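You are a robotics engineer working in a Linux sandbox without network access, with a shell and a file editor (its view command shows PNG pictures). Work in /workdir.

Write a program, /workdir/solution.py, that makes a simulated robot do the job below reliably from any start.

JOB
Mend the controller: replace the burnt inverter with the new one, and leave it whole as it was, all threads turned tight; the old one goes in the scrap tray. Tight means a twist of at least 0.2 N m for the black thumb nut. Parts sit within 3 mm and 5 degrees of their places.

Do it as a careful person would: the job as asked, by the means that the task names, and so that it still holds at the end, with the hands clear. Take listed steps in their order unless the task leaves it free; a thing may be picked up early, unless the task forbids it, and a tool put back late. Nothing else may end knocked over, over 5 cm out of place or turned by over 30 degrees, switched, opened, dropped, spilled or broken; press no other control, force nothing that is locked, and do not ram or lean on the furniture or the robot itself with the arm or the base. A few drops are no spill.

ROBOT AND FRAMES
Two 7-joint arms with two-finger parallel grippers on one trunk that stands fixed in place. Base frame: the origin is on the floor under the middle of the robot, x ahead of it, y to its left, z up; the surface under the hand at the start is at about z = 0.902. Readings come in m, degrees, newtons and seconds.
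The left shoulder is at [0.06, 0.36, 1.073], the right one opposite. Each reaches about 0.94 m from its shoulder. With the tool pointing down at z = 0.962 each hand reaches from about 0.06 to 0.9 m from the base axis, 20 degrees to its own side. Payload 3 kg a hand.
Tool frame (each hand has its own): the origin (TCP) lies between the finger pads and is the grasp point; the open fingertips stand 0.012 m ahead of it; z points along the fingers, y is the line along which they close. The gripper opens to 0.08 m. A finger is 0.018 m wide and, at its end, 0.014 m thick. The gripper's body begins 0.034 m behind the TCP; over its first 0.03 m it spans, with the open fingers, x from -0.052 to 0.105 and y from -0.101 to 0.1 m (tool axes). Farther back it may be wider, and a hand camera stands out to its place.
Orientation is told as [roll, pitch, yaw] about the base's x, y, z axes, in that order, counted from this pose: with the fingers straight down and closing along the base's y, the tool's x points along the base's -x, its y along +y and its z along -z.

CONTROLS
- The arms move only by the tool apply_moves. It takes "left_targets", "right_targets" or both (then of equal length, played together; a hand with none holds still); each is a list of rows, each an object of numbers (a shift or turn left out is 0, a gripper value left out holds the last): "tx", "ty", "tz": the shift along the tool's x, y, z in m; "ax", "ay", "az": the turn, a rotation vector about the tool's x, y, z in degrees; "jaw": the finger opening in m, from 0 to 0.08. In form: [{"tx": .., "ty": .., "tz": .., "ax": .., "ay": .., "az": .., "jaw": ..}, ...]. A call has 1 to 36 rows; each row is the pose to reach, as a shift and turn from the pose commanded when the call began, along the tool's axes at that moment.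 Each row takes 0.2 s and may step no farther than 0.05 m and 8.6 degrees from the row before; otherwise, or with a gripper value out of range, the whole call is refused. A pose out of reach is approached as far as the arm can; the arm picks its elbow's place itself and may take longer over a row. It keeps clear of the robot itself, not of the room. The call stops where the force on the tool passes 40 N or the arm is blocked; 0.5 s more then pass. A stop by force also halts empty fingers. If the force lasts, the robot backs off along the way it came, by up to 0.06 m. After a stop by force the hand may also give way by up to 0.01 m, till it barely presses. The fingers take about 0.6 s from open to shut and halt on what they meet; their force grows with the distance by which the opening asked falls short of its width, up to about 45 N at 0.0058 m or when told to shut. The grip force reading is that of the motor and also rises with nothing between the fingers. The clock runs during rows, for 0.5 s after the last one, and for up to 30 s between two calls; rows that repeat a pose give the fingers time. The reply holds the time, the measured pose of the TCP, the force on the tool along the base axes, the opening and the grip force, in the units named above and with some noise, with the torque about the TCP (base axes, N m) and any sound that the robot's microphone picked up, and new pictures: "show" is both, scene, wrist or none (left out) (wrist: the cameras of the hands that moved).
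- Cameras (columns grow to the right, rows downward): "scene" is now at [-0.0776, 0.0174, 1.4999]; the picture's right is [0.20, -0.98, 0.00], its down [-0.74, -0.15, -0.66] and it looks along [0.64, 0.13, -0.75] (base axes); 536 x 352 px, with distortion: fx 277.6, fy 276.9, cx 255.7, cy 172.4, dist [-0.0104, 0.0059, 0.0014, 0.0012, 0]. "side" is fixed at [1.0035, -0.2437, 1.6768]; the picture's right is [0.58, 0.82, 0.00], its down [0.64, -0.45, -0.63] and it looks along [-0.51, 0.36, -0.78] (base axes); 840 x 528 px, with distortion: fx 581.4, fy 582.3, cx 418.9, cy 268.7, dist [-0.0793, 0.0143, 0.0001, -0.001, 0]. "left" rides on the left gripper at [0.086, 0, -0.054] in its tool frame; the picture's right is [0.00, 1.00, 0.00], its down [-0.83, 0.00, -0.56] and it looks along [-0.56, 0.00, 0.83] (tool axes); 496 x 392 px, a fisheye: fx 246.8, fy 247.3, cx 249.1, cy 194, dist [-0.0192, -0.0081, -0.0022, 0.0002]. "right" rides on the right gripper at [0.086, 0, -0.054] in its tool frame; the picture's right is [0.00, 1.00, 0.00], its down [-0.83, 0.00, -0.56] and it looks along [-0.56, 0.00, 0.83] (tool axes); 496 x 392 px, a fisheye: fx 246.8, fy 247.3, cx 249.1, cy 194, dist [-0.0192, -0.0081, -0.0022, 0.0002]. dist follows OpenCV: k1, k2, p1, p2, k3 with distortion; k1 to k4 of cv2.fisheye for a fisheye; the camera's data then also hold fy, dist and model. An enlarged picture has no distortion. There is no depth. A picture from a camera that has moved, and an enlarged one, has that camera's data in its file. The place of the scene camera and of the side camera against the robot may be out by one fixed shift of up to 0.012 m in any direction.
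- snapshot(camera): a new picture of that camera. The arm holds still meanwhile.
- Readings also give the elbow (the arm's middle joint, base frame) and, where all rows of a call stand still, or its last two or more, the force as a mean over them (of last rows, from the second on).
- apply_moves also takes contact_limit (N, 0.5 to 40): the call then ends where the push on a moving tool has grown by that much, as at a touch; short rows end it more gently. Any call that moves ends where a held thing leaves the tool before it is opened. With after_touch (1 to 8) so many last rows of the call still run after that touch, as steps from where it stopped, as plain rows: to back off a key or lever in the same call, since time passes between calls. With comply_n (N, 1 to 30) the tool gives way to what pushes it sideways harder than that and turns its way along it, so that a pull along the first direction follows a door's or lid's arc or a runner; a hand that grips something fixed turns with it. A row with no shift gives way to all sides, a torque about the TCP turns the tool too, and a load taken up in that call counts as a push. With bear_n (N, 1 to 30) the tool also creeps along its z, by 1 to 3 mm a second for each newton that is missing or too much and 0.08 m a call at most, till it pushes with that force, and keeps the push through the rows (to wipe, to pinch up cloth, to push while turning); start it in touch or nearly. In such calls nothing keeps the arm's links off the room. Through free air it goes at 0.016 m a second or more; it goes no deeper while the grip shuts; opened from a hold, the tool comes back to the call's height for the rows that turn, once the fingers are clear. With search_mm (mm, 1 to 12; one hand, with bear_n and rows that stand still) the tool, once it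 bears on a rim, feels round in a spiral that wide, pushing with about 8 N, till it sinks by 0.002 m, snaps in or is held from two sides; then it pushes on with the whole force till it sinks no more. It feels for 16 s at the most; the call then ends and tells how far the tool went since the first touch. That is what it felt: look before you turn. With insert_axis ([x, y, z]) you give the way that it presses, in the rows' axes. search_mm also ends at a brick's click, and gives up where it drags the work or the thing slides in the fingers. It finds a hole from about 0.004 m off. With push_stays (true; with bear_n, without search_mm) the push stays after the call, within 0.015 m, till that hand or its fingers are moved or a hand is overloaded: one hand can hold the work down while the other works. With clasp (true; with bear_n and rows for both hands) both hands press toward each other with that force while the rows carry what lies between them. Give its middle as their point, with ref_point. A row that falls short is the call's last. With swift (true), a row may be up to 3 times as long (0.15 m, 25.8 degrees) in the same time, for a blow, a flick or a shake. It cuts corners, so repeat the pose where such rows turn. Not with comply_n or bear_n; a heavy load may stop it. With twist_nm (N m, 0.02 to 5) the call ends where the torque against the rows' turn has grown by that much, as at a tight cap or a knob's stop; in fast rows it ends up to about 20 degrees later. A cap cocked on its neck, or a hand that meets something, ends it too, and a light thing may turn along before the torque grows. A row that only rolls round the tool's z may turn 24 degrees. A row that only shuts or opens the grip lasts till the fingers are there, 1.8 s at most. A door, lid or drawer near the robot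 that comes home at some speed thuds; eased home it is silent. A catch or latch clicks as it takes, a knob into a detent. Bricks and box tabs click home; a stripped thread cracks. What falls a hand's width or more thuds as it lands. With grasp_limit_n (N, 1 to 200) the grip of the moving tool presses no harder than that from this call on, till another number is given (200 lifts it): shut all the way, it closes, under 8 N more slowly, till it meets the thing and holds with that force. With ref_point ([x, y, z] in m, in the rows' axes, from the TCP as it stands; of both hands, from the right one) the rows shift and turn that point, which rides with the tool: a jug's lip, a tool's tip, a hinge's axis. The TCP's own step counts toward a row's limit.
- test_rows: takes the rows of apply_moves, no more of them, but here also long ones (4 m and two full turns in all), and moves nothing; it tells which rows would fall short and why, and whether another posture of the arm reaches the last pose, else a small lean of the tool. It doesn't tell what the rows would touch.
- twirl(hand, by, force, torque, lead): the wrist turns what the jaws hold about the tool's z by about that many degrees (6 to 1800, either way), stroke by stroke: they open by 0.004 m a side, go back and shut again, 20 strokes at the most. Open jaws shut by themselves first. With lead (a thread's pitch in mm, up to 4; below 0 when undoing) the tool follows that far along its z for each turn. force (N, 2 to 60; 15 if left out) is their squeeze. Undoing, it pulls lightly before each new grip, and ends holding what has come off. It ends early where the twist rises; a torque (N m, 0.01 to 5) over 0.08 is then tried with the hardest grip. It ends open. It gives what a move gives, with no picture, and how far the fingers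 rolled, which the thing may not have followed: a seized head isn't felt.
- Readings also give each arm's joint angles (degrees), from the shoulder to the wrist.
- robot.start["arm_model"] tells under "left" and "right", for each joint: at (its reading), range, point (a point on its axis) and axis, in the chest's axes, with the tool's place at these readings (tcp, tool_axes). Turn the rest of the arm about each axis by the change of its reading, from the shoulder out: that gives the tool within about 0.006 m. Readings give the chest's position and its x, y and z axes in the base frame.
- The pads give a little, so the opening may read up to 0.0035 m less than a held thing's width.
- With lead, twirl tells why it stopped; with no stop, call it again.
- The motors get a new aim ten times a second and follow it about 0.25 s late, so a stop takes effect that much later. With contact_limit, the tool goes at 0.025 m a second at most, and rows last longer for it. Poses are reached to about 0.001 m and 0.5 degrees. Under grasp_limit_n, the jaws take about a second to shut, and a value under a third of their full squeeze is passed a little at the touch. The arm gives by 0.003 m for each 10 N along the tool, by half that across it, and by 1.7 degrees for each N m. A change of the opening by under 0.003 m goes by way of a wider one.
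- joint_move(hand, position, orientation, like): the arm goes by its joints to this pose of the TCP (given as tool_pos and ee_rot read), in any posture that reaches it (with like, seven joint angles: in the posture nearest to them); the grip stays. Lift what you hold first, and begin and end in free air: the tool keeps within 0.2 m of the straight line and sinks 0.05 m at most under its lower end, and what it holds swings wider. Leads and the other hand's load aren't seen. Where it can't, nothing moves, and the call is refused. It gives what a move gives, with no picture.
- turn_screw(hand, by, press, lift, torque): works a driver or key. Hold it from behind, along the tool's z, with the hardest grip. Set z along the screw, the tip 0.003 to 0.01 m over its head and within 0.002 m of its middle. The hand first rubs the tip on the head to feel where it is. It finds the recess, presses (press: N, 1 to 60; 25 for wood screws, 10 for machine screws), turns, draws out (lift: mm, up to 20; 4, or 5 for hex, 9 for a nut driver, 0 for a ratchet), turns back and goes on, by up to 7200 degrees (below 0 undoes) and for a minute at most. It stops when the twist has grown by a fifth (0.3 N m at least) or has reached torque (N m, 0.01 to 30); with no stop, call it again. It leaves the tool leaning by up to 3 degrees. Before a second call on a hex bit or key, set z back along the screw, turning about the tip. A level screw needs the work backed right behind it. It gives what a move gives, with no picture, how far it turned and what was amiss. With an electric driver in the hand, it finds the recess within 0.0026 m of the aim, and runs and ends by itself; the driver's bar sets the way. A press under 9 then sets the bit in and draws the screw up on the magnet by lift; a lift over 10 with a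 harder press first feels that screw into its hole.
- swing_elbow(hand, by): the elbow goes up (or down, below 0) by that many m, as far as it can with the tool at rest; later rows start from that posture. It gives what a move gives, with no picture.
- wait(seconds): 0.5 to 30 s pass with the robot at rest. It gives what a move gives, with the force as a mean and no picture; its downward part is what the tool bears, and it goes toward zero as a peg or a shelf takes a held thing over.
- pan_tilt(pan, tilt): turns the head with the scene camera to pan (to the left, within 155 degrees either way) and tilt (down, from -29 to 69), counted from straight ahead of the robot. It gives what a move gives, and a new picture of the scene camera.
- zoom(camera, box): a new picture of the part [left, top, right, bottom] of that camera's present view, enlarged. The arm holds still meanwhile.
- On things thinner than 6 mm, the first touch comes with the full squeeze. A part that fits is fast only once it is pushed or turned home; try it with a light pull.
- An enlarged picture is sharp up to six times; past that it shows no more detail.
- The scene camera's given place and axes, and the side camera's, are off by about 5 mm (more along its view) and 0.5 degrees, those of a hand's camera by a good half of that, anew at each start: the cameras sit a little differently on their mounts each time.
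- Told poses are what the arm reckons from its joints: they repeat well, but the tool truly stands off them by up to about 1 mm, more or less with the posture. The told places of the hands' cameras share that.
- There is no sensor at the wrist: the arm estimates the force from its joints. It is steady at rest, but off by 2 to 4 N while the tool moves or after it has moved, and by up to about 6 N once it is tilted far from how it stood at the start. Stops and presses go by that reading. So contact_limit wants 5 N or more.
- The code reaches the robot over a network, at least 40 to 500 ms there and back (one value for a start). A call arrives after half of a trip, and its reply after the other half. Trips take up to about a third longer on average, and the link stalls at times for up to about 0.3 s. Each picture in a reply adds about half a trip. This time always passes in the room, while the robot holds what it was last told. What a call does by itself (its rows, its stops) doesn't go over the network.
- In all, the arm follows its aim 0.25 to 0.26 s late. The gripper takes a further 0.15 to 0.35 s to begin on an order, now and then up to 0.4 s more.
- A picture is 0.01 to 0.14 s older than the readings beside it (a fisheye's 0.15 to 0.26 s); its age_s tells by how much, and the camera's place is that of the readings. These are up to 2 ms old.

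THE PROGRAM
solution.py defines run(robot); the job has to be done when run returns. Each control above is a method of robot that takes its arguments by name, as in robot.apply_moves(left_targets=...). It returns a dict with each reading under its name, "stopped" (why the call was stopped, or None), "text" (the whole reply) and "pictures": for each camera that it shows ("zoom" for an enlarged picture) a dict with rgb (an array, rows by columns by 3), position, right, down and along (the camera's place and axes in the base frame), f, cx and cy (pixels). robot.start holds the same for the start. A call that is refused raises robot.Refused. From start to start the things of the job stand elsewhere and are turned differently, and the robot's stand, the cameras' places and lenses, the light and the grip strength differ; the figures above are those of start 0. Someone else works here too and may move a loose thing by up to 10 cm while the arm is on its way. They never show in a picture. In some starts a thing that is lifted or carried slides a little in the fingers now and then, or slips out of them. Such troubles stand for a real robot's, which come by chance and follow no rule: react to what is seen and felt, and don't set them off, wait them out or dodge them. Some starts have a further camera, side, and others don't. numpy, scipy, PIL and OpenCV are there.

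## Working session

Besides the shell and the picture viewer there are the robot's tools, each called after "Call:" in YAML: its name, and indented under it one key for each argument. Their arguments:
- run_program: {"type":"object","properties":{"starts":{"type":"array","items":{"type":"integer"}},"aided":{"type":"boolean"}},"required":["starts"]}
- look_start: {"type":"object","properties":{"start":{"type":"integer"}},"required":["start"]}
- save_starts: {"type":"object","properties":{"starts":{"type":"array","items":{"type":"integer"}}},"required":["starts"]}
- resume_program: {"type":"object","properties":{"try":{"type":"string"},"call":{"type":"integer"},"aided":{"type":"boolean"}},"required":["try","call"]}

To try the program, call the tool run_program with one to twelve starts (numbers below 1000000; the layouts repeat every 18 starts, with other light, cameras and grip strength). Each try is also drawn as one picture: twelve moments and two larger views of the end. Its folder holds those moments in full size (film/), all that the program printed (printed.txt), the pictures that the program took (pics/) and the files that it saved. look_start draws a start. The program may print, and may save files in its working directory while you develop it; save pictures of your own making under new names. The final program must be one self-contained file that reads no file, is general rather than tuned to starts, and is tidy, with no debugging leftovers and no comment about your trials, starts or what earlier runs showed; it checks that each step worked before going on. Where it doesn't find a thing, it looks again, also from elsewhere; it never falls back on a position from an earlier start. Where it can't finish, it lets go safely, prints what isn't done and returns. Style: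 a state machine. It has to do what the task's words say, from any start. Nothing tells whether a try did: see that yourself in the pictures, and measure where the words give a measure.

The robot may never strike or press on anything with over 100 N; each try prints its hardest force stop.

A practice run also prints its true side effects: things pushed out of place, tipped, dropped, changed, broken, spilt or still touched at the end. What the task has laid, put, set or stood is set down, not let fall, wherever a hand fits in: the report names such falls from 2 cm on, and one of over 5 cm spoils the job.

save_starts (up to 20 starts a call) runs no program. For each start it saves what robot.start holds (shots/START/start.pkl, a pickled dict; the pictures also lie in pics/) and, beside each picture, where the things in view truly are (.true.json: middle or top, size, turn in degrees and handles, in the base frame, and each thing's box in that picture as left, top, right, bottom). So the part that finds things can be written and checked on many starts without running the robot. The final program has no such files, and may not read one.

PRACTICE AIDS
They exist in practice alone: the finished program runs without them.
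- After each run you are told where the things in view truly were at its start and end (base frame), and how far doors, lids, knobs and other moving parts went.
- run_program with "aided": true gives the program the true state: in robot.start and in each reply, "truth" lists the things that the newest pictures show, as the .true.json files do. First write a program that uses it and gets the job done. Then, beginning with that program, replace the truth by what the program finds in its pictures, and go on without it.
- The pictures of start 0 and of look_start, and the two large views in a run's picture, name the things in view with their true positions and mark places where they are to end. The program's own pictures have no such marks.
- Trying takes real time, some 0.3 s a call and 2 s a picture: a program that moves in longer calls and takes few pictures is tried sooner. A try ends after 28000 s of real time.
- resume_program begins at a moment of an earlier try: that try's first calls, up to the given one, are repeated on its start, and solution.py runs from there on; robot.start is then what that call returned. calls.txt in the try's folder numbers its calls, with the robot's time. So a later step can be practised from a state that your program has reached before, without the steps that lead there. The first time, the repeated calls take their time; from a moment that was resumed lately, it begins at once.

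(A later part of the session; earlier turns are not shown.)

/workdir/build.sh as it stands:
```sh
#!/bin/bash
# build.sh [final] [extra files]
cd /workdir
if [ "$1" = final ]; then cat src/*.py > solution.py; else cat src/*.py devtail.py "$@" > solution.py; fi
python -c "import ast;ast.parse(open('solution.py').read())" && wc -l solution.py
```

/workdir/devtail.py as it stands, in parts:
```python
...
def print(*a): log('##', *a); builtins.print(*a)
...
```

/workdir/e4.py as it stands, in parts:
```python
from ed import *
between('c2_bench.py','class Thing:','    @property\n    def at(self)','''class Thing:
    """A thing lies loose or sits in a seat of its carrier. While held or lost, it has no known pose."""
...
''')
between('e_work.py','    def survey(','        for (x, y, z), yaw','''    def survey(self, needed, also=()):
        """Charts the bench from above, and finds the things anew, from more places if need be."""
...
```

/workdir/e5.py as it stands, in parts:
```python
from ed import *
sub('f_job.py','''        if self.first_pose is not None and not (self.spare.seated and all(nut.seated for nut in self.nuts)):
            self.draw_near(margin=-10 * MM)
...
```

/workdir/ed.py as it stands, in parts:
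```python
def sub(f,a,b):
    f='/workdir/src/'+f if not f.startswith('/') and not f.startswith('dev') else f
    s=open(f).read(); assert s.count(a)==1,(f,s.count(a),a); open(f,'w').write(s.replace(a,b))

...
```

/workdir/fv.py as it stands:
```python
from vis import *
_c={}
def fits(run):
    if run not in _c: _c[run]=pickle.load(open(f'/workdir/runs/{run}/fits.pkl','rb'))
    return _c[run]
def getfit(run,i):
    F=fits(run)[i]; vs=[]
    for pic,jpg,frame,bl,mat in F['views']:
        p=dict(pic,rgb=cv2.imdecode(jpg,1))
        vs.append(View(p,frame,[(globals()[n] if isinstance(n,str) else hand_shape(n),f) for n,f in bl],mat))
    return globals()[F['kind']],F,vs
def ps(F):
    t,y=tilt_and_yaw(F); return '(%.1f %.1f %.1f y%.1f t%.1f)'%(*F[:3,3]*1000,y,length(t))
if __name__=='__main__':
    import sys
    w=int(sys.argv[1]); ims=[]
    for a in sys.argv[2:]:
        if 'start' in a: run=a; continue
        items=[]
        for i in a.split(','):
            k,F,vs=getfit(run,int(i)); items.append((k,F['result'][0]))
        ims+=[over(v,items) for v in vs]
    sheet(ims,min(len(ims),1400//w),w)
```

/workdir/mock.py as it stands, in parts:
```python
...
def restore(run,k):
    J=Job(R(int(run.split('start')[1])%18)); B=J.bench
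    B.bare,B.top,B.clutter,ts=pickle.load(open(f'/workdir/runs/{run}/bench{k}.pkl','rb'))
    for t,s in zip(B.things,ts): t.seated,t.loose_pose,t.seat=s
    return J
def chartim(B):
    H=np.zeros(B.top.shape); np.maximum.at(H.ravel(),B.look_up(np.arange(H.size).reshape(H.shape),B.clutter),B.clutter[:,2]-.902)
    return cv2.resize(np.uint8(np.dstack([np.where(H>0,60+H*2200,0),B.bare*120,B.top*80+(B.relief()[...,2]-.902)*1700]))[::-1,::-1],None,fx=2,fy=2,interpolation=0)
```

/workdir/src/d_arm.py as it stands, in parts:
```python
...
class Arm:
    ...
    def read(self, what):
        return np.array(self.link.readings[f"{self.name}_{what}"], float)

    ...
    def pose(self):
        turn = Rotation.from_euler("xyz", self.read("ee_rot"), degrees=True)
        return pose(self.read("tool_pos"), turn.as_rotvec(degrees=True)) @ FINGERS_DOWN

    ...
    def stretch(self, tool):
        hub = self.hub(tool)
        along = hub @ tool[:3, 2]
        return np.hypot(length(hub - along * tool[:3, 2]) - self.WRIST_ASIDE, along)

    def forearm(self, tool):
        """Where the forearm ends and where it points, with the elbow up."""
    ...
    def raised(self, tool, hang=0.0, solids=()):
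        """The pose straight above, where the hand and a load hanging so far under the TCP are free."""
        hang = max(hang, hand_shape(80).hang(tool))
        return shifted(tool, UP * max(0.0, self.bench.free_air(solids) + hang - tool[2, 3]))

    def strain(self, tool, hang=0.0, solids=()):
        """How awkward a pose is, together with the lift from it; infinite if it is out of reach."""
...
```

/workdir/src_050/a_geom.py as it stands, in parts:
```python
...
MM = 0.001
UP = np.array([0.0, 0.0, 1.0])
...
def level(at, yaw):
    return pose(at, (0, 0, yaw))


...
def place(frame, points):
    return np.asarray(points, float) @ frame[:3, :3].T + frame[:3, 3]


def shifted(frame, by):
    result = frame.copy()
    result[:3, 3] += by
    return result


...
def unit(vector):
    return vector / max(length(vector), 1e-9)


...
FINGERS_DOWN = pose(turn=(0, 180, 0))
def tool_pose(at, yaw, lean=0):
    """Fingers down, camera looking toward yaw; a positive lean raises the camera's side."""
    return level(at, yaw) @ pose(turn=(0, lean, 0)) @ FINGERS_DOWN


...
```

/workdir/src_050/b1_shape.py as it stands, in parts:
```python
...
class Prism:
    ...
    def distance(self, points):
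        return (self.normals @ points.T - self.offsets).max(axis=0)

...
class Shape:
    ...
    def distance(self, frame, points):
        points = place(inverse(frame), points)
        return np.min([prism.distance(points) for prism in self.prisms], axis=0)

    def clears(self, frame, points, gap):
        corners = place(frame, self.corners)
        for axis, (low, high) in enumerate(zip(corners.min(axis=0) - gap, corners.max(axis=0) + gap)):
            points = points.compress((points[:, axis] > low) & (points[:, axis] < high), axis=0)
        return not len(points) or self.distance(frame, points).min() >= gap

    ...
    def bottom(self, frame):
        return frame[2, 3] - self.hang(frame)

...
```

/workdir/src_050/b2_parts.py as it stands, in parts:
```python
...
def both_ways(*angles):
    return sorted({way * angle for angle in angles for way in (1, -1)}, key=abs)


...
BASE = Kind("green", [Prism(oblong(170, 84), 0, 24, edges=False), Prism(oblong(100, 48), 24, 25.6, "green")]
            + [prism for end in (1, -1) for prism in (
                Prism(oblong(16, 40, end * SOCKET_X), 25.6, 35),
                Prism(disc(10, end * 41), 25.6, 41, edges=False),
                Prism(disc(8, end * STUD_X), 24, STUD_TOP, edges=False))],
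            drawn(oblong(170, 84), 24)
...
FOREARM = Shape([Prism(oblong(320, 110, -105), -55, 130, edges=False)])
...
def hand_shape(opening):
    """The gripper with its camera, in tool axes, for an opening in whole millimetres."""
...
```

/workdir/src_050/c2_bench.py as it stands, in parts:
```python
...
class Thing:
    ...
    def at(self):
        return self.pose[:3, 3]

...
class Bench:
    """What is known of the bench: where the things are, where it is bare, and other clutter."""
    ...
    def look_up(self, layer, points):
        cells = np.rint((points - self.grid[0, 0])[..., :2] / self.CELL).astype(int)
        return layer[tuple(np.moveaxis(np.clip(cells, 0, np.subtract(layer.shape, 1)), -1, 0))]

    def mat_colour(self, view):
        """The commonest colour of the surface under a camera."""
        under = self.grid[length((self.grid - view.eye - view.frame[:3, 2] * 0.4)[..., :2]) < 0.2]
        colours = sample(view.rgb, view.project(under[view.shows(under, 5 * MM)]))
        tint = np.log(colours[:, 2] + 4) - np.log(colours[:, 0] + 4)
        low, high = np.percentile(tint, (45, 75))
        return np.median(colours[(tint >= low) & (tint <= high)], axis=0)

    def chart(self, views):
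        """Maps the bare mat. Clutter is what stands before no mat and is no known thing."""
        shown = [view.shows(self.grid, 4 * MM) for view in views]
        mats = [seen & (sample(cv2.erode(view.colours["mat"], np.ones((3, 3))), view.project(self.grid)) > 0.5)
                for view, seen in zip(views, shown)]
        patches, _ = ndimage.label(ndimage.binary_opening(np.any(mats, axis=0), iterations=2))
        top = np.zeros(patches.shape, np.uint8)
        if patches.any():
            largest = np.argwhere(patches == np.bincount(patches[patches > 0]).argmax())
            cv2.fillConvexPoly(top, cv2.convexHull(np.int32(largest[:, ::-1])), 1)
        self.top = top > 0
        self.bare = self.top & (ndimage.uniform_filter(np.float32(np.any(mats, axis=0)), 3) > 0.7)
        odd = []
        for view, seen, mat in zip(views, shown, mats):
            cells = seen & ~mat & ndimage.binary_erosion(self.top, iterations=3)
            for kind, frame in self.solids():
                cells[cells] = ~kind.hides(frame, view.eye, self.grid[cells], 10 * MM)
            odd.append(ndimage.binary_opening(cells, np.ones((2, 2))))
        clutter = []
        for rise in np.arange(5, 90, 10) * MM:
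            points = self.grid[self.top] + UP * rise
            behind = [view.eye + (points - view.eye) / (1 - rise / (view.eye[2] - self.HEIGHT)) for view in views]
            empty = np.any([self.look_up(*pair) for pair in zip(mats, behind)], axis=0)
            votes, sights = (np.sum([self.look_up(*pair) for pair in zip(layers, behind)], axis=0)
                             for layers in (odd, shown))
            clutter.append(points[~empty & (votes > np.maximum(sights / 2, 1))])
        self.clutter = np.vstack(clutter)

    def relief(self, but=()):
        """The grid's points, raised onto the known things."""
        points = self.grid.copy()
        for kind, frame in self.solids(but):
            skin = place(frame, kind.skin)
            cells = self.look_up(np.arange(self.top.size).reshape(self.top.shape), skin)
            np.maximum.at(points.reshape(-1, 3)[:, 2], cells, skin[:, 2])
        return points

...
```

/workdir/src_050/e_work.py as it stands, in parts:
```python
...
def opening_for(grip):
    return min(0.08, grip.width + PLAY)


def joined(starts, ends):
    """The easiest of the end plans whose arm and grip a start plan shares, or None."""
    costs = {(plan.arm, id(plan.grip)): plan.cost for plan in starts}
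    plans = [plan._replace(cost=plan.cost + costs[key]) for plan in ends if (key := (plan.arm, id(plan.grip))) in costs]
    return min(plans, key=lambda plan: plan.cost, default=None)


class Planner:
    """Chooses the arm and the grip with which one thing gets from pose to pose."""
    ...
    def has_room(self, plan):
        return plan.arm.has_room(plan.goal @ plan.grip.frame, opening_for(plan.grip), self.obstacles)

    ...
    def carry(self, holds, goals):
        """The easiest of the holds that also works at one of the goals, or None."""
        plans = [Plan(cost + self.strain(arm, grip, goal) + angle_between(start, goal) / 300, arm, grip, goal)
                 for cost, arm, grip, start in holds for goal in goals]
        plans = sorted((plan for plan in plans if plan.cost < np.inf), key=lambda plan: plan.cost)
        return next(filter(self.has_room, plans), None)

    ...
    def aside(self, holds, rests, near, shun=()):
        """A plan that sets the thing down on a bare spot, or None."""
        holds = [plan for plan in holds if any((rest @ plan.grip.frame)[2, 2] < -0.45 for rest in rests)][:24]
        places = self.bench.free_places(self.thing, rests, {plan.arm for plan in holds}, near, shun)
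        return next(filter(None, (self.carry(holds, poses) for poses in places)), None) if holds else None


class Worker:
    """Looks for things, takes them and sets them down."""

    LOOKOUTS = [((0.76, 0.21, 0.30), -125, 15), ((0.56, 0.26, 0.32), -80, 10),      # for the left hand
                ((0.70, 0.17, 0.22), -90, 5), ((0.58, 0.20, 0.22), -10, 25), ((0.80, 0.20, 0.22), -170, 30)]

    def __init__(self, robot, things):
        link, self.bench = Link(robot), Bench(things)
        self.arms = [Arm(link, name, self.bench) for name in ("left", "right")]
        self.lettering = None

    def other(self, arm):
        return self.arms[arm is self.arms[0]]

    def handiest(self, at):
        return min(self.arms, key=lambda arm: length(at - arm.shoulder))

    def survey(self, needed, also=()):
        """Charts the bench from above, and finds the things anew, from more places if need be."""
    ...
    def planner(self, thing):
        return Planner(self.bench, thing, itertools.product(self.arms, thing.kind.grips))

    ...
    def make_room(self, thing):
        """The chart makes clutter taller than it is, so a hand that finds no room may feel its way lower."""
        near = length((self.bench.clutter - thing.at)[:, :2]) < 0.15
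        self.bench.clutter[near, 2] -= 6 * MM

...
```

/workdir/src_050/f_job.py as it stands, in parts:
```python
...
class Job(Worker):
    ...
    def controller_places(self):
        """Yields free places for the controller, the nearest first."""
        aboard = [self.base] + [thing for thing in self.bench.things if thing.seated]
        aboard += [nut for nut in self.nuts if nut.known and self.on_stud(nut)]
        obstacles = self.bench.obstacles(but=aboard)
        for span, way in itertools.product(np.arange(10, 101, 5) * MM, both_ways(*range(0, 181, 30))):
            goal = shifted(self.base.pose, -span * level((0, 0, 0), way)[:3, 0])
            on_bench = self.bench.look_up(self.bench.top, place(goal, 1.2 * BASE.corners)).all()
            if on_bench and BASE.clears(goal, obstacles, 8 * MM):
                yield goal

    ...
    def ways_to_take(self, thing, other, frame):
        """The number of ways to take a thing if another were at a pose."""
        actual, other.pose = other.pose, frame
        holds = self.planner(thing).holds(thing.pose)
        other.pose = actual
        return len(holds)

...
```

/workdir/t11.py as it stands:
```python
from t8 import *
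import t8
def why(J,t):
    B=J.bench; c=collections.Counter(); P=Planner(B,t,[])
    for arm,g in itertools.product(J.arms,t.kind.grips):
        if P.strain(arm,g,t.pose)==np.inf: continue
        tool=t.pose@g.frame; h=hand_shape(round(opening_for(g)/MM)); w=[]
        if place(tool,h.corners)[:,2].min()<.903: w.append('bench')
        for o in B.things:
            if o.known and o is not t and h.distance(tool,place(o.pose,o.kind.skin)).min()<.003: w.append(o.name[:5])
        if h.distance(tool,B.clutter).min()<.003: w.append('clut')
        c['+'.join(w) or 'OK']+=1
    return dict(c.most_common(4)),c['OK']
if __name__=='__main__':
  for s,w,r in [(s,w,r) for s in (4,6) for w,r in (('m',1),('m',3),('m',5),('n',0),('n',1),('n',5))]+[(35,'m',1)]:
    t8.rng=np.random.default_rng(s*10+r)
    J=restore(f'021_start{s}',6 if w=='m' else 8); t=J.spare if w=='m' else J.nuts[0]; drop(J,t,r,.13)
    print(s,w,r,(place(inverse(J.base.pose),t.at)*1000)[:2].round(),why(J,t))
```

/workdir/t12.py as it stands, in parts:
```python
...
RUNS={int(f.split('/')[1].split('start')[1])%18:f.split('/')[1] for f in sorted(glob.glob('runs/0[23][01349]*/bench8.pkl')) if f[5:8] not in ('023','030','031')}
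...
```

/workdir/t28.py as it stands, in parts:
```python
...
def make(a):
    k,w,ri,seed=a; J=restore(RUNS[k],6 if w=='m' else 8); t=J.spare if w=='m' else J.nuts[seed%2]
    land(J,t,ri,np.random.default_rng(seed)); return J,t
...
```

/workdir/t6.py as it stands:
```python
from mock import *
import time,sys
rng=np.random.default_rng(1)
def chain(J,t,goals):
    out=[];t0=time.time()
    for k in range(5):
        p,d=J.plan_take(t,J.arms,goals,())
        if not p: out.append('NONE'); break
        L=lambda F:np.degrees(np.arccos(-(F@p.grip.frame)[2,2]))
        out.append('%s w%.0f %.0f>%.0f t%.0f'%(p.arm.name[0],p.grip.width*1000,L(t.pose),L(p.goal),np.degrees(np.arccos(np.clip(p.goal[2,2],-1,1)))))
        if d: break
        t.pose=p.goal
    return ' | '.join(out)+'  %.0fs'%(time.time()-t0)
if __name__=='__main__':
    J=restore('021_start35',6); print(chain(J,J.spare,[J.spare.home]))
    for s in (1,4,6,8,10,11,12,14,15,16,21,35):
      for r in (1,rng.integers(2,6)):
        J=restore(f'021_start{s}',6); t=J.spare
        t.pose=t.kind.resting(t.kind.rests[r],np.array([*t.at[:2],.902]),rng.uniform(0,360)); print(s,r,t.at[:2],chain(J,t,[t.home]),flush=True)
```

```bash
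cd /workdir && export OMP_NUM_THREADS=1 && cat t8.py | head -30; cat mock.py | head -40; ./build.sh; cat > t33.py <<'E'
from t12 import *
def why2(J,t,show=True):
    B=J.bench; P=Planner(B,t,[]); out=[]
    for arm,g in itertools.product(J.arms,t.kind.grips):
        tool=t.pose@g.frame
        if tool[2,2]>-.4 or P.strain(arm,g,t.pose)==np.inf: continue
        h=hand_shape(round(opening_for(g)/MM)); w=[]
        wrist,way=arm.forearm(tool); inward,fa=arm.side*unit(np.cross(tool[:3,2],way)),pose(wrist); fa[:3,:3]=np.column_stack([way,np.cross(inward,way),inward])
        for nm,sh,fr,gap in (('H',h,tool,.003),('F',FOREARM,fa,.012)):
            if (d:=sh.bottom(fr)-.902)<gap/3: w.append('%s:bench%.0f'%(nm,d*1000))
            for o in B.things:
                if o.known and o is not t and (d:=sh.distance(fr,place(o.pose,o.kind.skin)).min())<gap: w.append('%s:%s%.0f'%(nm,o.name[:5],d*1000))
            if (d:=sh.distance(fr,B.clutter).min())<gap: w.append('%s:clut%.0f'%(nm,d*1000))
        if not any('bench' in x for x in w): out.append('%s w%.0f lean%.0f st%.3f %s'%(arm.name[0],g.width*1000,np.degrees(np.arccos(-tool[2,2])),arm.stretch(arm.raised(tool)),' '.join(w) or 'OK'))
    return out
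if __name__=='__main__':
    J=restore('053_start326',6); print(ps(J.spare.pose),ps(J.base.pose)); print('\n'.join(why2(J,J.spare)))
E
python t33.py
```

```text
from t6 import *
def drop(J,t,r,R=.16):
    B=J.bench
    while 1:
        at=np.array([*(J.base.at[:2]+rng.uniform(-R,R,2)),.902]); F=t.kind.resting(t.kind.rests[r],at,rng.uniform(0,360)); pts=place(F,t.kind.skin)
        if all(k.distance(f,pts).min()>0 for k,f in B.solids([t])) and B.look_up(B.top,pts).all() and length((B.clutter-at)[:,:2]).min()>.03: t.pose=F; return
if __name__=='__main__':
  J=restore('021_start35',6); print(chain(J,J.spare,[J.spare.home]))
  for s in (1,4,6,8,10,11,12,14,15,16,21,35):
    for r in (1,2,rng.integers(3,6)):
        J=restore(f'021_start{s}',6); t=J.spare; drop(J,t,r); print(s,r,t.at[:2],chain(J,t,[t.home]),flush=True)
from fv import *
import json
class R:
    def __init__(s,i): s.start=pickle.load(open(f'/workdir/shots/{i}/start.pkl','rb'))
def truth(i):
    T={}
    for f in glob.glob(f'/workdir/shots/{i}/**/*.true.json',recursive=True):
        d=json.load(open(f)); d=d if isinstance(d,list) else d.get('things',d)
        for t in d: T[t['name']]=t
    return T
def restore(run,k):
    J=Job(R(int(run.split('start')[1])%18)); B=J.bench
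    B.bare,B.top,B.clutter,ts=pickle.load(open(f'/workdir/runs/{run}/bench{k}.pkl','rb'))
    for t,s in zip(B.things,ts): t.seated,t.loose_pose,t.seat=s
    return J
def chartim(B):
    H=np.zeros(B.top.shape); np.maximum.at(H.ravel(),B.look_up(np.arange(H.size).reshape(H.shape),B.clutter),B.clutter[:,2]-.902)
    return cv2.resize(np.uint8(np.dstack([np.where(H>0,60+H*2200,0),B.bare*120,B.top*80+(B.relief()[...,2]-.902)*1700]))[::-1,::-1],None,fx=2,fy=2,interpolation=0)
1919 solution.py
(841.4 -9.4 909.8 y157.4 t90.0) (641.1 2.0 900.7 y100.2 t0.0)
l w38 lean30 st0.695 H:clut-11 F:contr-8
l w38 lean30 st0.682 H:clut-4 F:contr4 F:sound11
l w38 lean30 st0.681 H:clut-4 F:contr6
l w38 lean30 st0.681 H:clut-4 F:contr6
r w38 lean40 st0.697 H:clut-4 F:contr-13 F:sound-21
r w38 lean45 st0.681 H:clut2 F:contr-12 F:sound-21
r w38 lean45 st0.680 H:clut2 F:contr-10 F:sound-20
r w42 lean45 st0.676 H:clut-26
r w42 lean30 st0.705 H:clut-8
r w42 lean45 st0.674 H:clut-27
```

```bash
cd /workdir && export OMP_NUM_THREADS=1 && ls /tmp/*.txt /tmp/*.out v/*.txt 2>/dev/null; python - <<'E'
from ed import sub
sub('e_work.py','''        return next(filter(None, (self.carry(holds, poses) for poses in places)), None) if holds else None
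''','''        return next(filter(None, (self.carry(holds, poses) for poses in places)), None) if holds else None

    def pushes(self, arms):
        """Yields the arm, its first pose, and a shift by which the shut fingers can push the thing along the bench."""
        kind, frame, hand = self.thing.kind, self.thing.pose, hand_shape(0)
        for way in range(0, 360, 15):
            step = level((0, 0, 0), way)[:3, 0] * 10 * MM
            free = leading(kind.clears(goal := shifted(frame, count * step), self.obstacles, -MM)
                           and self.bench.bears(place(goal, 2 * kind.corners)) for count in range(1, 11))
            options = []
            for lean, yaw in itertools.product(both_ways(0, 15, 30, 45, 55), range(0, 360, 90) if free > 1 else ()):
                tool = tool_pose(frame[:3, 3], way + yaw, lean) @ pose((0, 0, -6 * MM))
                tool = shifted(tool, UP * (Bench.HEIGHT + 3 * MM - hand.bottom(tool)))
                while not hand.clears(tool, place(frame, kind.skin), 3 * MM):
                    tool = shifted(tool, -step / 4)
                options += [(leading(arm.strain(stop := shifted(tool, count * step)) < np.inf
                                     and arm.has_room(stop, 0, self.obstacles) for count in range(free + 1)), arm, tool)
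                            for arm in arms]
            for count in (2, 4, 7, 10):
                yield from [(arm, tool, count * step) for most, arm, tool in options if most > count][:1]
''')
sub('e_work.py','''def joined(starts, ends):''','''def leading(truths):
    """How many hold before the first that does not."""
    return sum(1 for _ in itertools.takewhile(bool, truths))


def joined(starts, ends):''')
sub('c2_bench.py','''    def mat_colour(self, view):''','''    def bears(self, points):
        return self.look_up(self.top, points).all()

    def mat_colour(self, view):''')
sub('f_job.py','''            on_bench = self.bench.look_up(self.bench.top, place(goal, 1.2 * BASE.corners)).all()
            if on_bench and BASE.clears(goal, obstacles, 8 * MM):
''','''            if self.bench.bears(place(goal, 1.2 * BASE.corners)) and BASE.clears(goal, obstacles, 8 * MM):
''')
E
./build.sh; cat > t34.py <<'E'
from t12 import *
J=restore('053_start326',6); t=J.spare; t0=time.time()
P=list(J.planner(t).pushes(J.arms)); print(time.time()-t0)
for arm,tool,by in P:
    print(arm.name[0],ps(tool@FINGERS_DOWN),(by*1000).round(),J.ways_to_take(t,t,shifted(t.pose,by)))
print(time.time()-t0)
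E
python t34.py
```

```text
/tmp/t18.txt
v/mc1.txt
v/t18.txt
1945 solution.py
2.2803561687469482
l (826.3 -46.8 923.7 y165.0 t55.0) [ 5. 19.  0.] 0
l (826.3 -46.8 923.7 y165.0 t55.0) [10. 39.  0.] 0
r (848.3 -54.1 923.7 y-165.0 t55.0) [-5. 19.  0.] 0
r (837.1 -11.9 975.3 y30.0 t55.0) [-10.  17.   0.] 0
r (836.6 -10.7 975.3 y15.0 t55.0) [  5. -19.   0.] 0
r (836.6 -10.7 975.3 y15.0 t55.0) [ 10. -39.   0.] 0
r (837.1 -11.9 975.3 y30.0 t55.0) [ 10. -17.   0.] 0
2.3981523513793945
```

```bash
cd /workdir && export OMP_NUM_THREADS=1 && cat > t34.py <<'E'
from t12 import *
def reasons(J,t,arm,tool,op=0):
        B=J.bench; h=hand_shape(op); w=[]
        wrist,way=arm.forearm(tool); inward,fa=arm.side*unit(np.cross(tool[:3,2],way)),pose(wrist); fa[:3,:3]=np.column_stack([way,np.cross(inward,way),inward])
        for nm,sh,fr,gap in (('H',h,tool,.003),('F',FOREARM,fa,.012)):
            if (d:=sh.bottom(fr)-.902)<gap/3: w.append('%s:bench%.0f'%(nm,d*1000))
            for o in B.things:
                if o.known and o is not t and (d:=sh.distance(fr,place(o.pose,o.kind.skin)).min())<gap: w.append('%s:%s%.0f'%(nm,o.name[:5],d*1000))
            D=sh.distance(fr,B.clutter)
            if (d:=D.min())<gap: w.append('%s:clut%.0f%s'%(nm,d*1000,(B.clutter[D.argmin()]*1000).round()))
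        return ' '.join(w) or 'OK'
if __name__=='__main__':
  J=restore('053_start326',6); t=J.spare; kind,frame,hand=t.kind,t.pose,hand_shape(0)
  cv2.imwrite('v/m.png',cv2.resize(chartim(J.bench),None,fx=2,fy=2,interpolation=0)[...,::-1])
  for way in range(120,300,30):
    step = level((0, 0, 0), way)[:3, 0] * 10 * MM
    for lean, yaw in itertools.product(both_ways(0, 15, 30, 45, 55), range(0, 360, 90)):
        tool = tool_pose(frame[:3, 3], way + yaw, lean) @ pose((0, 0, -6 * MM))
        tool = shifted(tool, UP * (Bench.HEIGHT + 3 * MM - hand.bottom(tool)))
        if tool[2,3]>.93: continue
        while not hand.clears(tool, place(frame, kind.skin), 3 * MM): tool = shifted(tool, -step / 4)
        for arm in J.arms:
            if arm.strain(tool)<np.inf: print(way,lean,yaw,arm.name[0],(tool[:3,3]*1000).round(),'%.3f'%arm.stretch(arm.raised(tool)),reasons(J,t,arm,tool))
E
python t34.py; grep -c . v/mc1.txt; grep FAIL v/mc1.txt | cut -c1-110
```

```text
120 -30 270 r [861. -50. 924.] 0.687 H:clut-17[ 865. -105.  987.]
150 55 0 l [874. -28. 924.] 0.682 H:clut-21[865.  70. 967.] F:contr5
150 55 90 r [880. -37. 924.] 0.685 H:clut-27[ 895. -120.  967.]
180 45 0 r [885.  -9. 920.] 0.697 H:clut-3[870.  65. 957.] F:bench-3 F:contr-47 F:sound-3
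210 55 270 l [878.  17. 924.] 0.689 H:clut-27[885.  95. 967.]
240 -30 90 l [858.  25. 924.] 0.692 H:clut-24[860. 110. 987.]
240 30 270 l [859.  27. 920.] 0.692 H:clut-27[860. 105. 987.]
240 55 270 l [857.  28. 924.] 0.644 H:clut-27[840. 125. 967.]
270 -30 90 l [838.  31. 924.] 0.679 H:clut-8[825. 120. 987.] F:contr0 F:sound-3
270 30 270 l [838.  31. 920.] 0.679 H:clut-8[820. 120. 957.] F:contr-4 F:sound-7
270 45 270 r [837.  31. 920.] 0.674 H:clut-4[820. 120. 957.] F:contr-25 F:sound-21
270 55 270 r [836.  31. 924.] 0.659 H:clut1[820. 120. 957.] F:contr-36 F:sound-17
321
(4, 'n', 5, 43) [115. -45.]  :: - | - | - | - | - | - | - | - | FAIL  17s
(5, 'n', 5, 53) [  66. -102.] cont16 burn44 scra0 :: - | - | - | - | - | - | - | - | FAIL  27s
(7, 'n', 5, 73) [  43. -119.] cont19 scra12 :: - | - | - | - | - | - | - | - | FAIL  8s
(7, 'm', 2, 74) [95. 74.] cont30 spar48 :: - | - | - | - | - | - | - | - | FAIL  5s
(13, 'n', 1, 132) [-37. -68.] cont17 thum1 :: - | - | - | - | - | - | - | - | FAIL  78s
(14, 'm', 1, 144) [ 93. -57.] cont38 :: - | - | - | - | - | - | - | - | FAIL  12s
(14, 'm', 5, 145) [ 172. -206.]  :: - | - | - | - | - | - | - | - | FAIL  7s
(2, 'n', 5, 1023) [  80. -137.] burn37 scra1 :: - | - | - | - | - | - | - | - | FAIL  43s
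(4, 'm', 1, 1044) [132.  10.]  :: - | - | - | - | - | - | - | - | FAIL  21s
(6, 'm', 3, 1065) [  69. -121.] cont21 burn50 scra14 :: - | - | - | - | - | - | - | - | FAIL  38s
(7, 'n', 1, 1072) [-54. 116.] cont19 spar0 :: - | - | - | - | - | - | - | - | FAIL  17s
(7, 'm', 2, 1074) [121. -29.]  :: - | - | - | - | - | - | - | - | FAIL  7s
(8, 'n', 5, 1083) [174.  33.]  :: - | - | - | - | - | - | - | - | FAIL  14s
(9, 'm', 2, 1094) [  24. -110.] cont0 burn34 scra1 :: - | - | - | - | - | - | - | - | FAIL  24s
(10, 'n', 1, 1102) [  90. -104.] burn44 scra5 :: - | - | - | - | - | - | - | - | FAIL  33s
(13, 'n', 5, 1133) [  15. -107.] cont1 scra16 :: - | - | - | - | - | - | - | - | FAIL  54s
(13, 'm', 2, 1134) [168.  57.]  :: - | - | - | - | - | - | - | - | FAIL  12s
(14, 'n', 5, 1143) [ 72. -22.] cont20 :: - | - | - | - | - | - | - | - | FAIL  9s
(14, 'm', 1, 1144) [ 49. -97.] cont5 :: - | - | - | - | - | - | - | - | FAIL  6s
(15, 'm', 3, 1155) [ 92. -94.] cont33 burn24 scra1 :: - | - | - | - | - | - | - | - | FAIL  27s
(17, 'm', 2, 1174) [   2. -109.] cont2 cove17 thum20 scra27 :: - | - | - | - | - | - | - | - | FAIL  58s
(2, 'm', 5, 2025) [  63. -133.] cont43 burn38 scra2 :: - | - | - | - | - | - | - | - | FAIL  49s
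(6, 'n', 5, 2063) [   9. -132.] cont34 burn38 scra1 :: - | - | - | - | - | - | - | - | FAIL  40s
(9, 'n', 5, 2093) [  83. -111.] cont32 burn47 scra12 :: - | - | - | - | - | - | - | - | FAIL  17s
(12, 'n', 5, 2123) [ -7. -98.] cont0 burn48 scra0 :: - | - | - | - | - | - | - | - | FAIL  23s
(13, 'n', 0, 2131) [ 71. -94.] cont20 scra11 :: - | - | - | - | - | - | - | - | FAIL  58s
(13, 'n', 5, 2133) [ 94. -86.] cont27 scra19 :: - | - | - | - | - | - | - | - | FAIL  10s
(14, 'm', 1, 2144) [105.  76.] cont23 spar39 :: - | - | - | - | - | - | - | - | FAIL  9s
(16, 'n', 1, 2162) [-65.  19.] cont14 thum0 :: - | - | - | - | - | - | - | - | FAIL  34s
```

View /workdir/v/m.png

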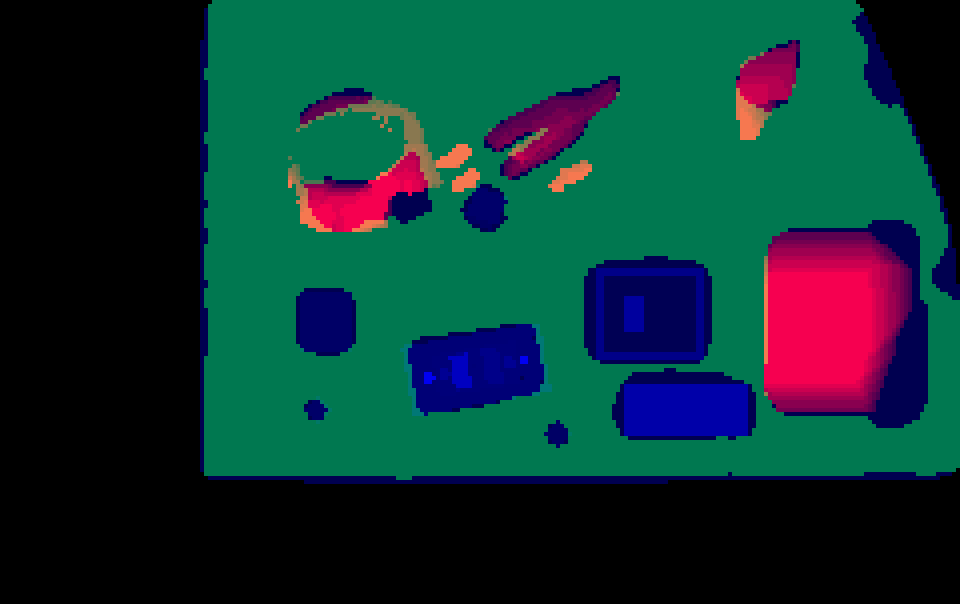

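```bash
cd /workdir && export OMP_NUM_THREADS=1 && cat >> mock.py <<'E'
def deghost(B):
    V=np.zeros((9,*B.top.shape),bool); c=np.rint((B.clutter-B.grid[0,0])[:,:2]/B.CELL).astype(int); z=np.rint((B.clutter[:,2]-.907)/.01).astype(int).clip(0,8)
    V[z,c[:,0],c[:,1]]=1; L,n=ndimage.label(V,np.ones((3,3,3))); keep=np.isin(L,L[:2])&V
    B.clutter=B.clutter[keep[z,c[:,0],c[:,1]]]
E
cat > t35.py <<'E'
from t12 import *
rows=[]
for r in ['053_start326',RUNS[1],RUNS[5],RUNS[12],RUNS[14],RUNS[7]]:
    J=restore(r,6); a=chartim(J.bench); deghost(J.bench); rows.append(np.hstack([a,chartim(J.bench)]))
cv2.imwrite('v/m.png',np.vstack([np.hstack(rows[i:i+2]) for i in (0,2,4)])[...,::-1])
E
python t35.py
```

```text
(no output)
```

View /workdir/v/m.png

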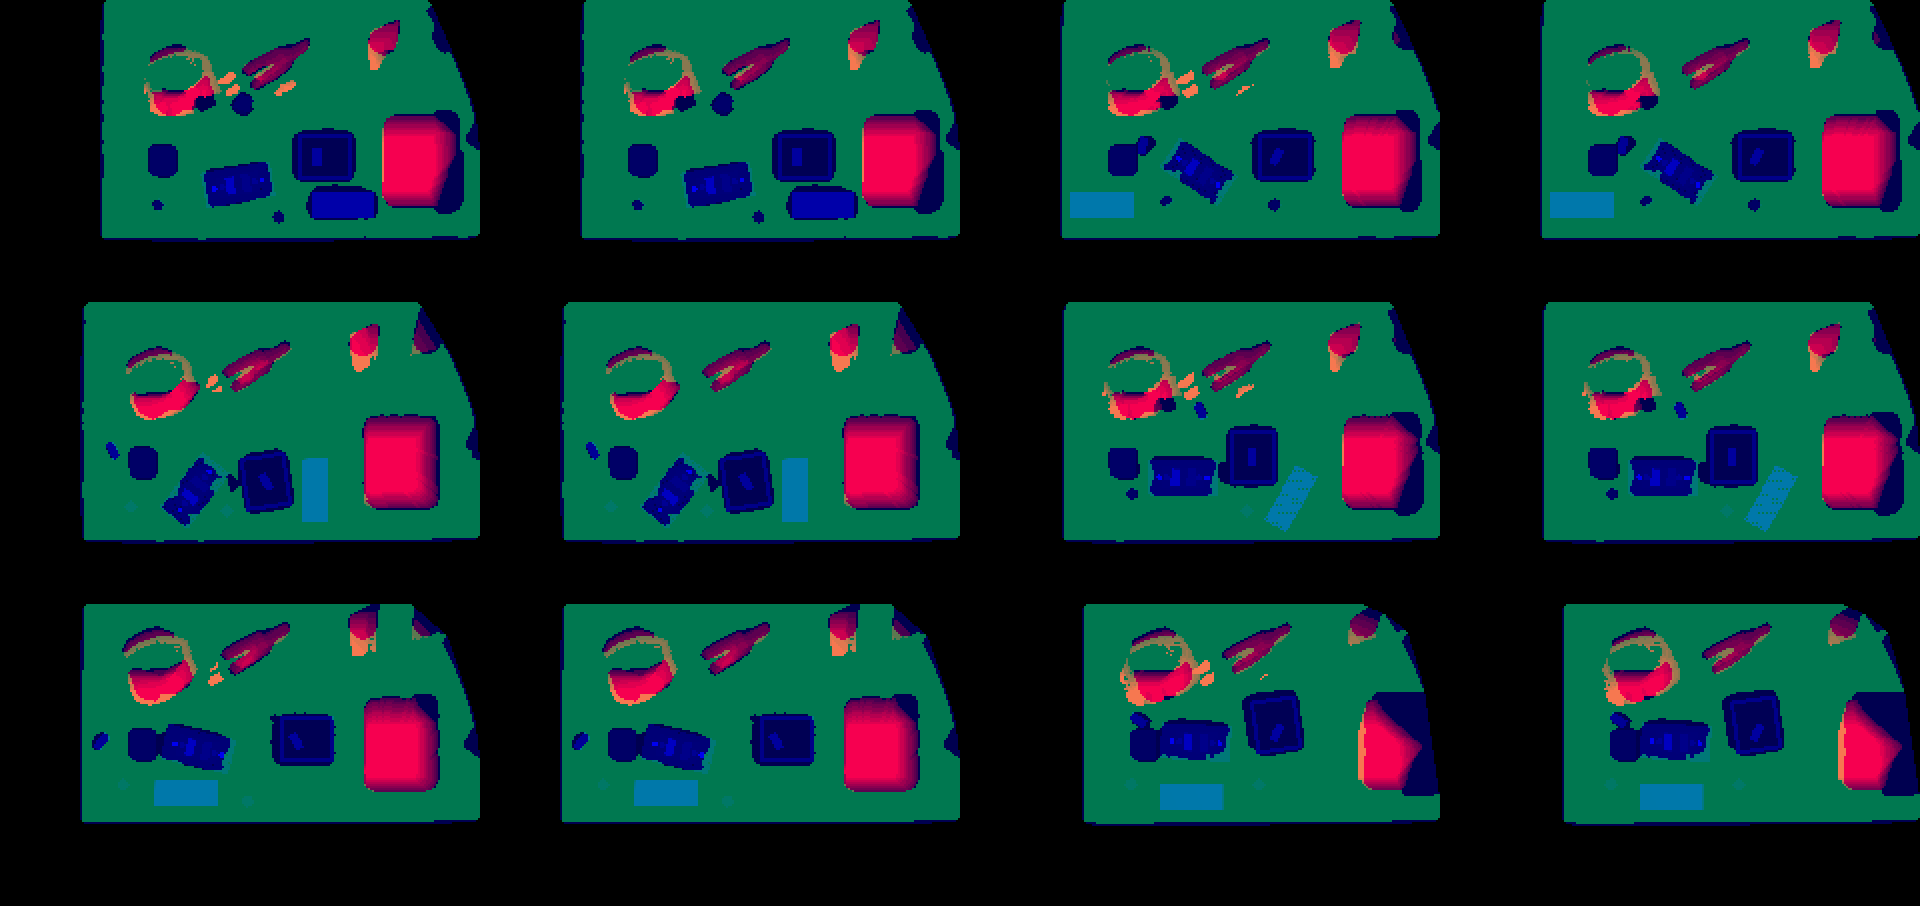

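```bash
cd /workdir && export OMP_NUM_THREADS=1 && python - <<'E'
from ed import sub
s=open('src/c2_bench.py').read()
a=s[s.index('        clutter = []\n'):s.index('    def relief')]
sub('c2_bench.py',a,'''        points = np.array([self.grid + UP * rise for rise in np.arange(5, 90, 10) * MM])
        behind = [view.eye + (points - view.eye) * (view.eye[2] - self.HEIGHT) / (view.eye - points)[..., 2:]
                  for view in views]
        empty, votes, sights = (np.sum([self.look_up(*pair) for pair in zip(layers, behind)], axis=0)
                                for layers in (mats, odd, shown))
        lumps, _ = ndimage.label(self.top & (empty == 0) & (votes > np.maximum(sights / 2, 1)), np.ones((3, 3, 3)))
        self.clutter = points[(lumps > 0) & np.isin(lumps, lumps[:2])]

''')
sub('c2_bench.py','Clutter is what stands before no mat and is no known thing.','Clutter is what stands on the bench, before no mat, and is no known thing.')
sub('e_work.py','''                tool = shifted(tool, UP * (Bench.HEIGHT + 3 * MM - hand.bottom(tool)))
''','''                tool[2, 3] = Bench.HEIGHT + 17 * MM
''')
m=open('mock.py').read().replace("    return J\ndef chartim","    deghost(B); return J\ndef chartim"); open('mock.py','w').write(m)
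E
./build.sh; python t33.py; python t34.py; sed -n '/^def hand_shape/,/^def finger/p' src/b2_parts.py | head -3
```

```text
1943 solution.py
(841.4 -9.4 909.8 y157.4 t90.0) (641.1 2.0 900.7 y100.2 t0.0)
l w38 lean30 st0.695 H:clut-11 F:contr-8
l w38 lean30 st0.682 H:clut-4 F:contr4 F:sound11
l w38 lean30 st0.681 H:clut-4 F:contr6
l w38 lean30 st0.681 H:clut-4 F:contr6
r w38 lean40 st0.697 H:clut-4 F:contr-13 F:sound-21
r w38 lean45 st0.681 H:clut2 F:contr-12 F:sound-21
r w38 lean45 st0.680 H:clut2 F:contr-10 F:sound-20
r w42 lean45 st0.676 H:clut-3
r w42 lean30 st0.705 H:clut-6
r w42 lean45 st0.674 H:clut-3
120 -30 270 r [861. -50. 924.] 0.687 OK
150 55 0 l [874. -28. 924.] 0.682 H:clut-21[865.  70. 967.] F:contr5
150 55 90 r [880. -37. 924.] 0.685 H:clut-5[885. -40. 917.]
180 45 0 r [885.  -9. 920.] 0.697 H:clut-3[870.  65. 957.] F:bench-3 F:contr-47 F:sound-3
210 55 270 l [878.  17. 924.] 0.689 H:clut-27[885.  95. 967.]
240 -30 90 l [858.  25. 924.] 0.692 H:clut-24[860. 110. 987.]
240 30 270 l [859.  27. 920.] 0.692 H:clut-27[860. 105. 987.]
240 55 270 l [857.  28. 924.] 0.644 H:clut-27[840. 125. 967.]
270 -30 90 l [838.  31. 924.] 0.679 H:clut-8[825. 120. 987.] F:contr0 F:sound-3
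270 30 270 l [838.  31. 920.] 0.679 H:clut-8[820. 120. 957.] F:contr-4 F:sound-7
270 45 270 r [837.  31. 920.] 0.674 H:clut-4[820. 120. 957.] F:contr-25 F:sound-21
270 55 270 r [836.  31. 924.] 0.659 H:clut1[820. 120. 957.] F:contr-36 F:sound-17
def hand_shape(opening):
    """The gripper with its camera, in tool axes, for an opening in whole millimetres."""
    blocks = [(oblong(38, 204), -50, -34), (oblong(56, 210), -108, -50), (oblong(28, 36, -41), -84, -46),
```

```bash
cd /workdir && export OMP_NUM_THREADS=1 && (time python t28.py v/mc1.txt > v/mc2.txt) 2>&1 | grep real; cut -c1-150 v/mc2.txt; cat > t36.py <<'E'
from t28 import *
def one(a):
    J,t=make(a); t0=time.time(); o=[]
    for k in range(3):
        P=[(J.ways_to_take(t,t,shifted(t.pose,by)),arm.name[0],ps(tool@FINGERS_DOWN),(by[:2]*1000).round()) for arm,tool,by in J.planner(t).pushes(J.arms)]
        b=max(P,key=lambda p:p[0],default=None)
        if b and b[0]: break
        Worker.make_room(J,t); Worker.make_room(J,t)
    return '%s %s k%d n%d %s %.0fs'%(a,(t.at[:2]*1000).round(),k,len(P),b,time.time()-t0)
if __name__=='__main__':
  jobs=[eval(l[:l.index(')')+1]) for l in open(sys.argv[1]) if 'FAIL' in l]
  with Pool(2) as p:
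    for l in p.imap(one,jobs): print(l,flush=True)
E
python t36.py v/mc2.txt
```

```text
real	6m4.594s
(4, 'n', 5, 43) [115. -45.]  :: - | - | - | - | - | - | - | - | FAIL  13s
(5, 'n', 5, 53) [  66. -102.] cont16 burn44 scra0 :: - | - | - | - | - | - | - | - | FAIL  23s
(7, 'n', 5, 73) [  43. -119.] cont19 scra12 :: - | - | - | - | - | - | - | - | FAIL  7s
(7, 'm', 2, 74) [95. 74.] cont30 spar48 :: - | - | - | - | - | - | - | - | FAIL  5s
(13, 'n', 1, 132) [-37. -68.] cont17 thum1 :: - | - | - | - | - | - | - | - | FAIL  72s
(14, 'm', 1, 144) [ 93. -57.] cont38 :: - | - | - | - | - | - | - | - | FAIL  10s
(14, 'm', 5, 145) [ 172. -206.]  :: - | - | - | - | - | - | - | - | FAIL  7s
(2, 'n', 5, 1023) [  80. -137.] burn37 scra1 :: - | - | - | - | - | - | - | - | FAIL  41s
(4, 'm', 1, 1044) [132.  10.]  :: - | - | - | - | - | shift[-35.  20.] | r w42 45>45 t90  13s
(6, 'm', 3, 1065) [  69. -121.] cont21 burn50 scra14 :: - | - | - | - | - | - | - | - | FAIL  36s
(7, 'n', 1, 1072) [-54. 116.] cont19 spar0 :: - | - | - | - | - | - | - | - | FAIL  15s
(7, 'm', 2, 1074) [121. -29.]  :: - | - | - | - | - | - | - | - | FAIL  7s
(8, 'n', 5, 1083) [174.  33.]  :: - | - | - | - | - | - | - | - | FAIL  13s
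(9, 'm', 2, 1094) [  24. -110.] cont0 burn34 scra1 :: - | - | - | - | - | - | - | - | FAIL  23s
(10, 'n', 1, 1102) [  90. -104.] burn44 scra5 :: - | - | - | - | - | - | - | - | FAIL  31s
(13, 'n', 5, 1133) [  15. -107.] cont1 scra16 :: - | - | - | - | - | - | - | - | FAIL  50s
(13, 'm', 2, 1134) [168.  57.]  :: - | - | - | - | - | - | - | - | FAIL  12s
(14, 'n', 5, 1143) [ 72. -22.] cont20 :: - | - | - | - | - | - | - | - | FAIL  8s
(14, 'm', 1, 1144) [ 49. -97.] cont5 :: - | - | - | - | - | - | - | - | FAIL  5s
(15, 'm', 3, 1155) [ 92. -94.] cont33 burn24 scra1 :: - | - | - | - | - | - | - | - | FAIL  24s
(17, 'm', 2, 1174) [   2. -109.] cont2 cove17 thum20 scra27 :: - | - | - | - | - | - | - | - | FAIL  51s
(2, 'm', 5, 2025) [  63. -133.] cont43 burn38 scra2 :: - | - | - | - | - | - | - | - | FAIL  41s
(6, 'n', 5, 2063) [   9. -132.] cont34 burn38 scra1 :: - | - | - | - | - | - | - | - | FAIL  44s
(9, 'n', 5, 2093) [  83. -111.] cont32 burn47 scra12 :: - | - | - | - | - | - | - | - | FAIL  18s
(12, 'n', 5, 2123) [ -7. -98.] cont0 burn48 scra0 :: - | - | - | - | - | - | - | - | FAIL  25s
(13, 'n', 0, 2131) [ 71. -94.] cont20 scra11 :: - | - | - | - | - | - | - | - | FAIL  65s
(13, 'n', 5, 2133) [ 94. -86.] cont27 scra19 :: - | - | - | - | - | - | - | - | FAIL  11s
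(14, 'm', 1, 2144) [105.  76.] cont23 spar39 :: - | - | - | - | - | - | - | - | FAIL  10s
(16, 'n', 1, 2162) [-65.  19.] cont14 thum0 :: - | - | - | - | - | - | - | - | FAIL  39s
(4, 'n', 5, 43) [834. -57.] k2 n3 (0, 'r', '(832.8 -86.7 919.0 y180.0 t15.0)', array([ 0., 20.])) 6s
(5, 'n', 5, 53) [696.   8.] k2 n0 None 3s
(7, 'n', 5, 73) [ 799. -112.] k2 n0 None 4s
(7, 'm', 2, 74) [851.  82.] k2 n0 None 5s
(13, 'n', 1, 132) [673. -50.] k2 n0 None 5s
(14, 'm', 1, 144) [833.  45.] k2 n3 (0, 'l', '(809.1 6.6 919.0 y150.0 t15.0)', array([10., 17.])) 11s
(14, 'm', 5, 145) [ 911. -104.] k2 n0 None 13s
(2, 'n', 5, 1023) [ 722. -136.] k0 n7 (6, 'r', '(692.4 -135.8 919.0 y90.0 t0.0)', array([70.,  0.])) 1s
(6, 'm', 3, 1065) [760. -73.] k0 n5 (8, 'r', '(707.3 -59.2 919.0 y75.0 t0.0)', array([ 68., -18.])) 4s
(7, 'n', 1, 1072) [703. 124.] k0 n7 (14, 'r', '(698.7 91.2 919.0 y180.0 t45.0)', array([  0., 100.])) 2s
(7, 'm', 2, 1074) [877. -21.] k2 n0 None 11s
(8, 'n', 5, 1083) [835.  83.] k2 n0 None 3s
(9, 'm', 2, 1094) [ 765. -222.] k2 n2 (0, 'r', '(807.9 -222.2 919.0 y-90.0 t0.0)', array([-20.,   0.])) 1s
(10, 'n', 1, 1102) [711. -32.] k2 n1 (0, 'r', '(742.7 -23.3 919.0 y-75.0 t0.0)', array([-19.,  -5.])) 5s
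(13, 'n', 5, 1133) [725. -89.] k2 n1 (0, 'l', '(700.2 -103.4 919.0 y-150.0 t15.0)', array([17., 10.])) 6s
(13, 'm', 2, 1134) [879.  75.] k2 n0 None 11s
(14, 'n', 5, 1143) [812.  80.] k2 n0 None 6s
(14, 'm', 1, 1144) [788.   5.] k2 n3 (0, 'l', '(764.2 -33.3 919.0 y150.0 t15.0)', array([10., 17.])) 8s
(15, 'm', 3, 1155) [740. -34.] k2 n0 None 8s
(17, 'm', 2, 1174) [ 654. -102.] k0 n5 (4, 'r', '(691.6 -101.6 919.0 y90.0 t0.0)', array([-20.,   0.])) 4s
(2, 'm', 5, 2025) [ 706. -131.] k0 n8 (12, 'r', '(758.6 -131.1 919.0 y90.0 t0.0)', array([-70.,   0.])) 3s
(6, 'n', 5, 2063) [701. -85.] k2 n0 None 4s
(9, 'n', 5, 2093) [ 824. -224.] k2 n1 (0, 'r', '(793.6 -223.8 919.0 y90.0 t0.0)', array([20.,  0.])) 5s
(12, 'n', 5, 2123) [668. -65.] k2 n0 None 0s
(13, 'n', 0, 2131) [781. -76.] k2 n0 None 5s
(13, 'n', 5, 2133) [804. -68.] k2 n0 None 6s
(14, 'm', 1, 2144) [845. 178.] k2 n5 (0, 'l', '(832.3 218.5 919.0 y-165.0 t15.0)', array([  5., -19.])) 8s
(16, 'n', 1, 2162) [584. 155.] k2 n0 None 4s
```

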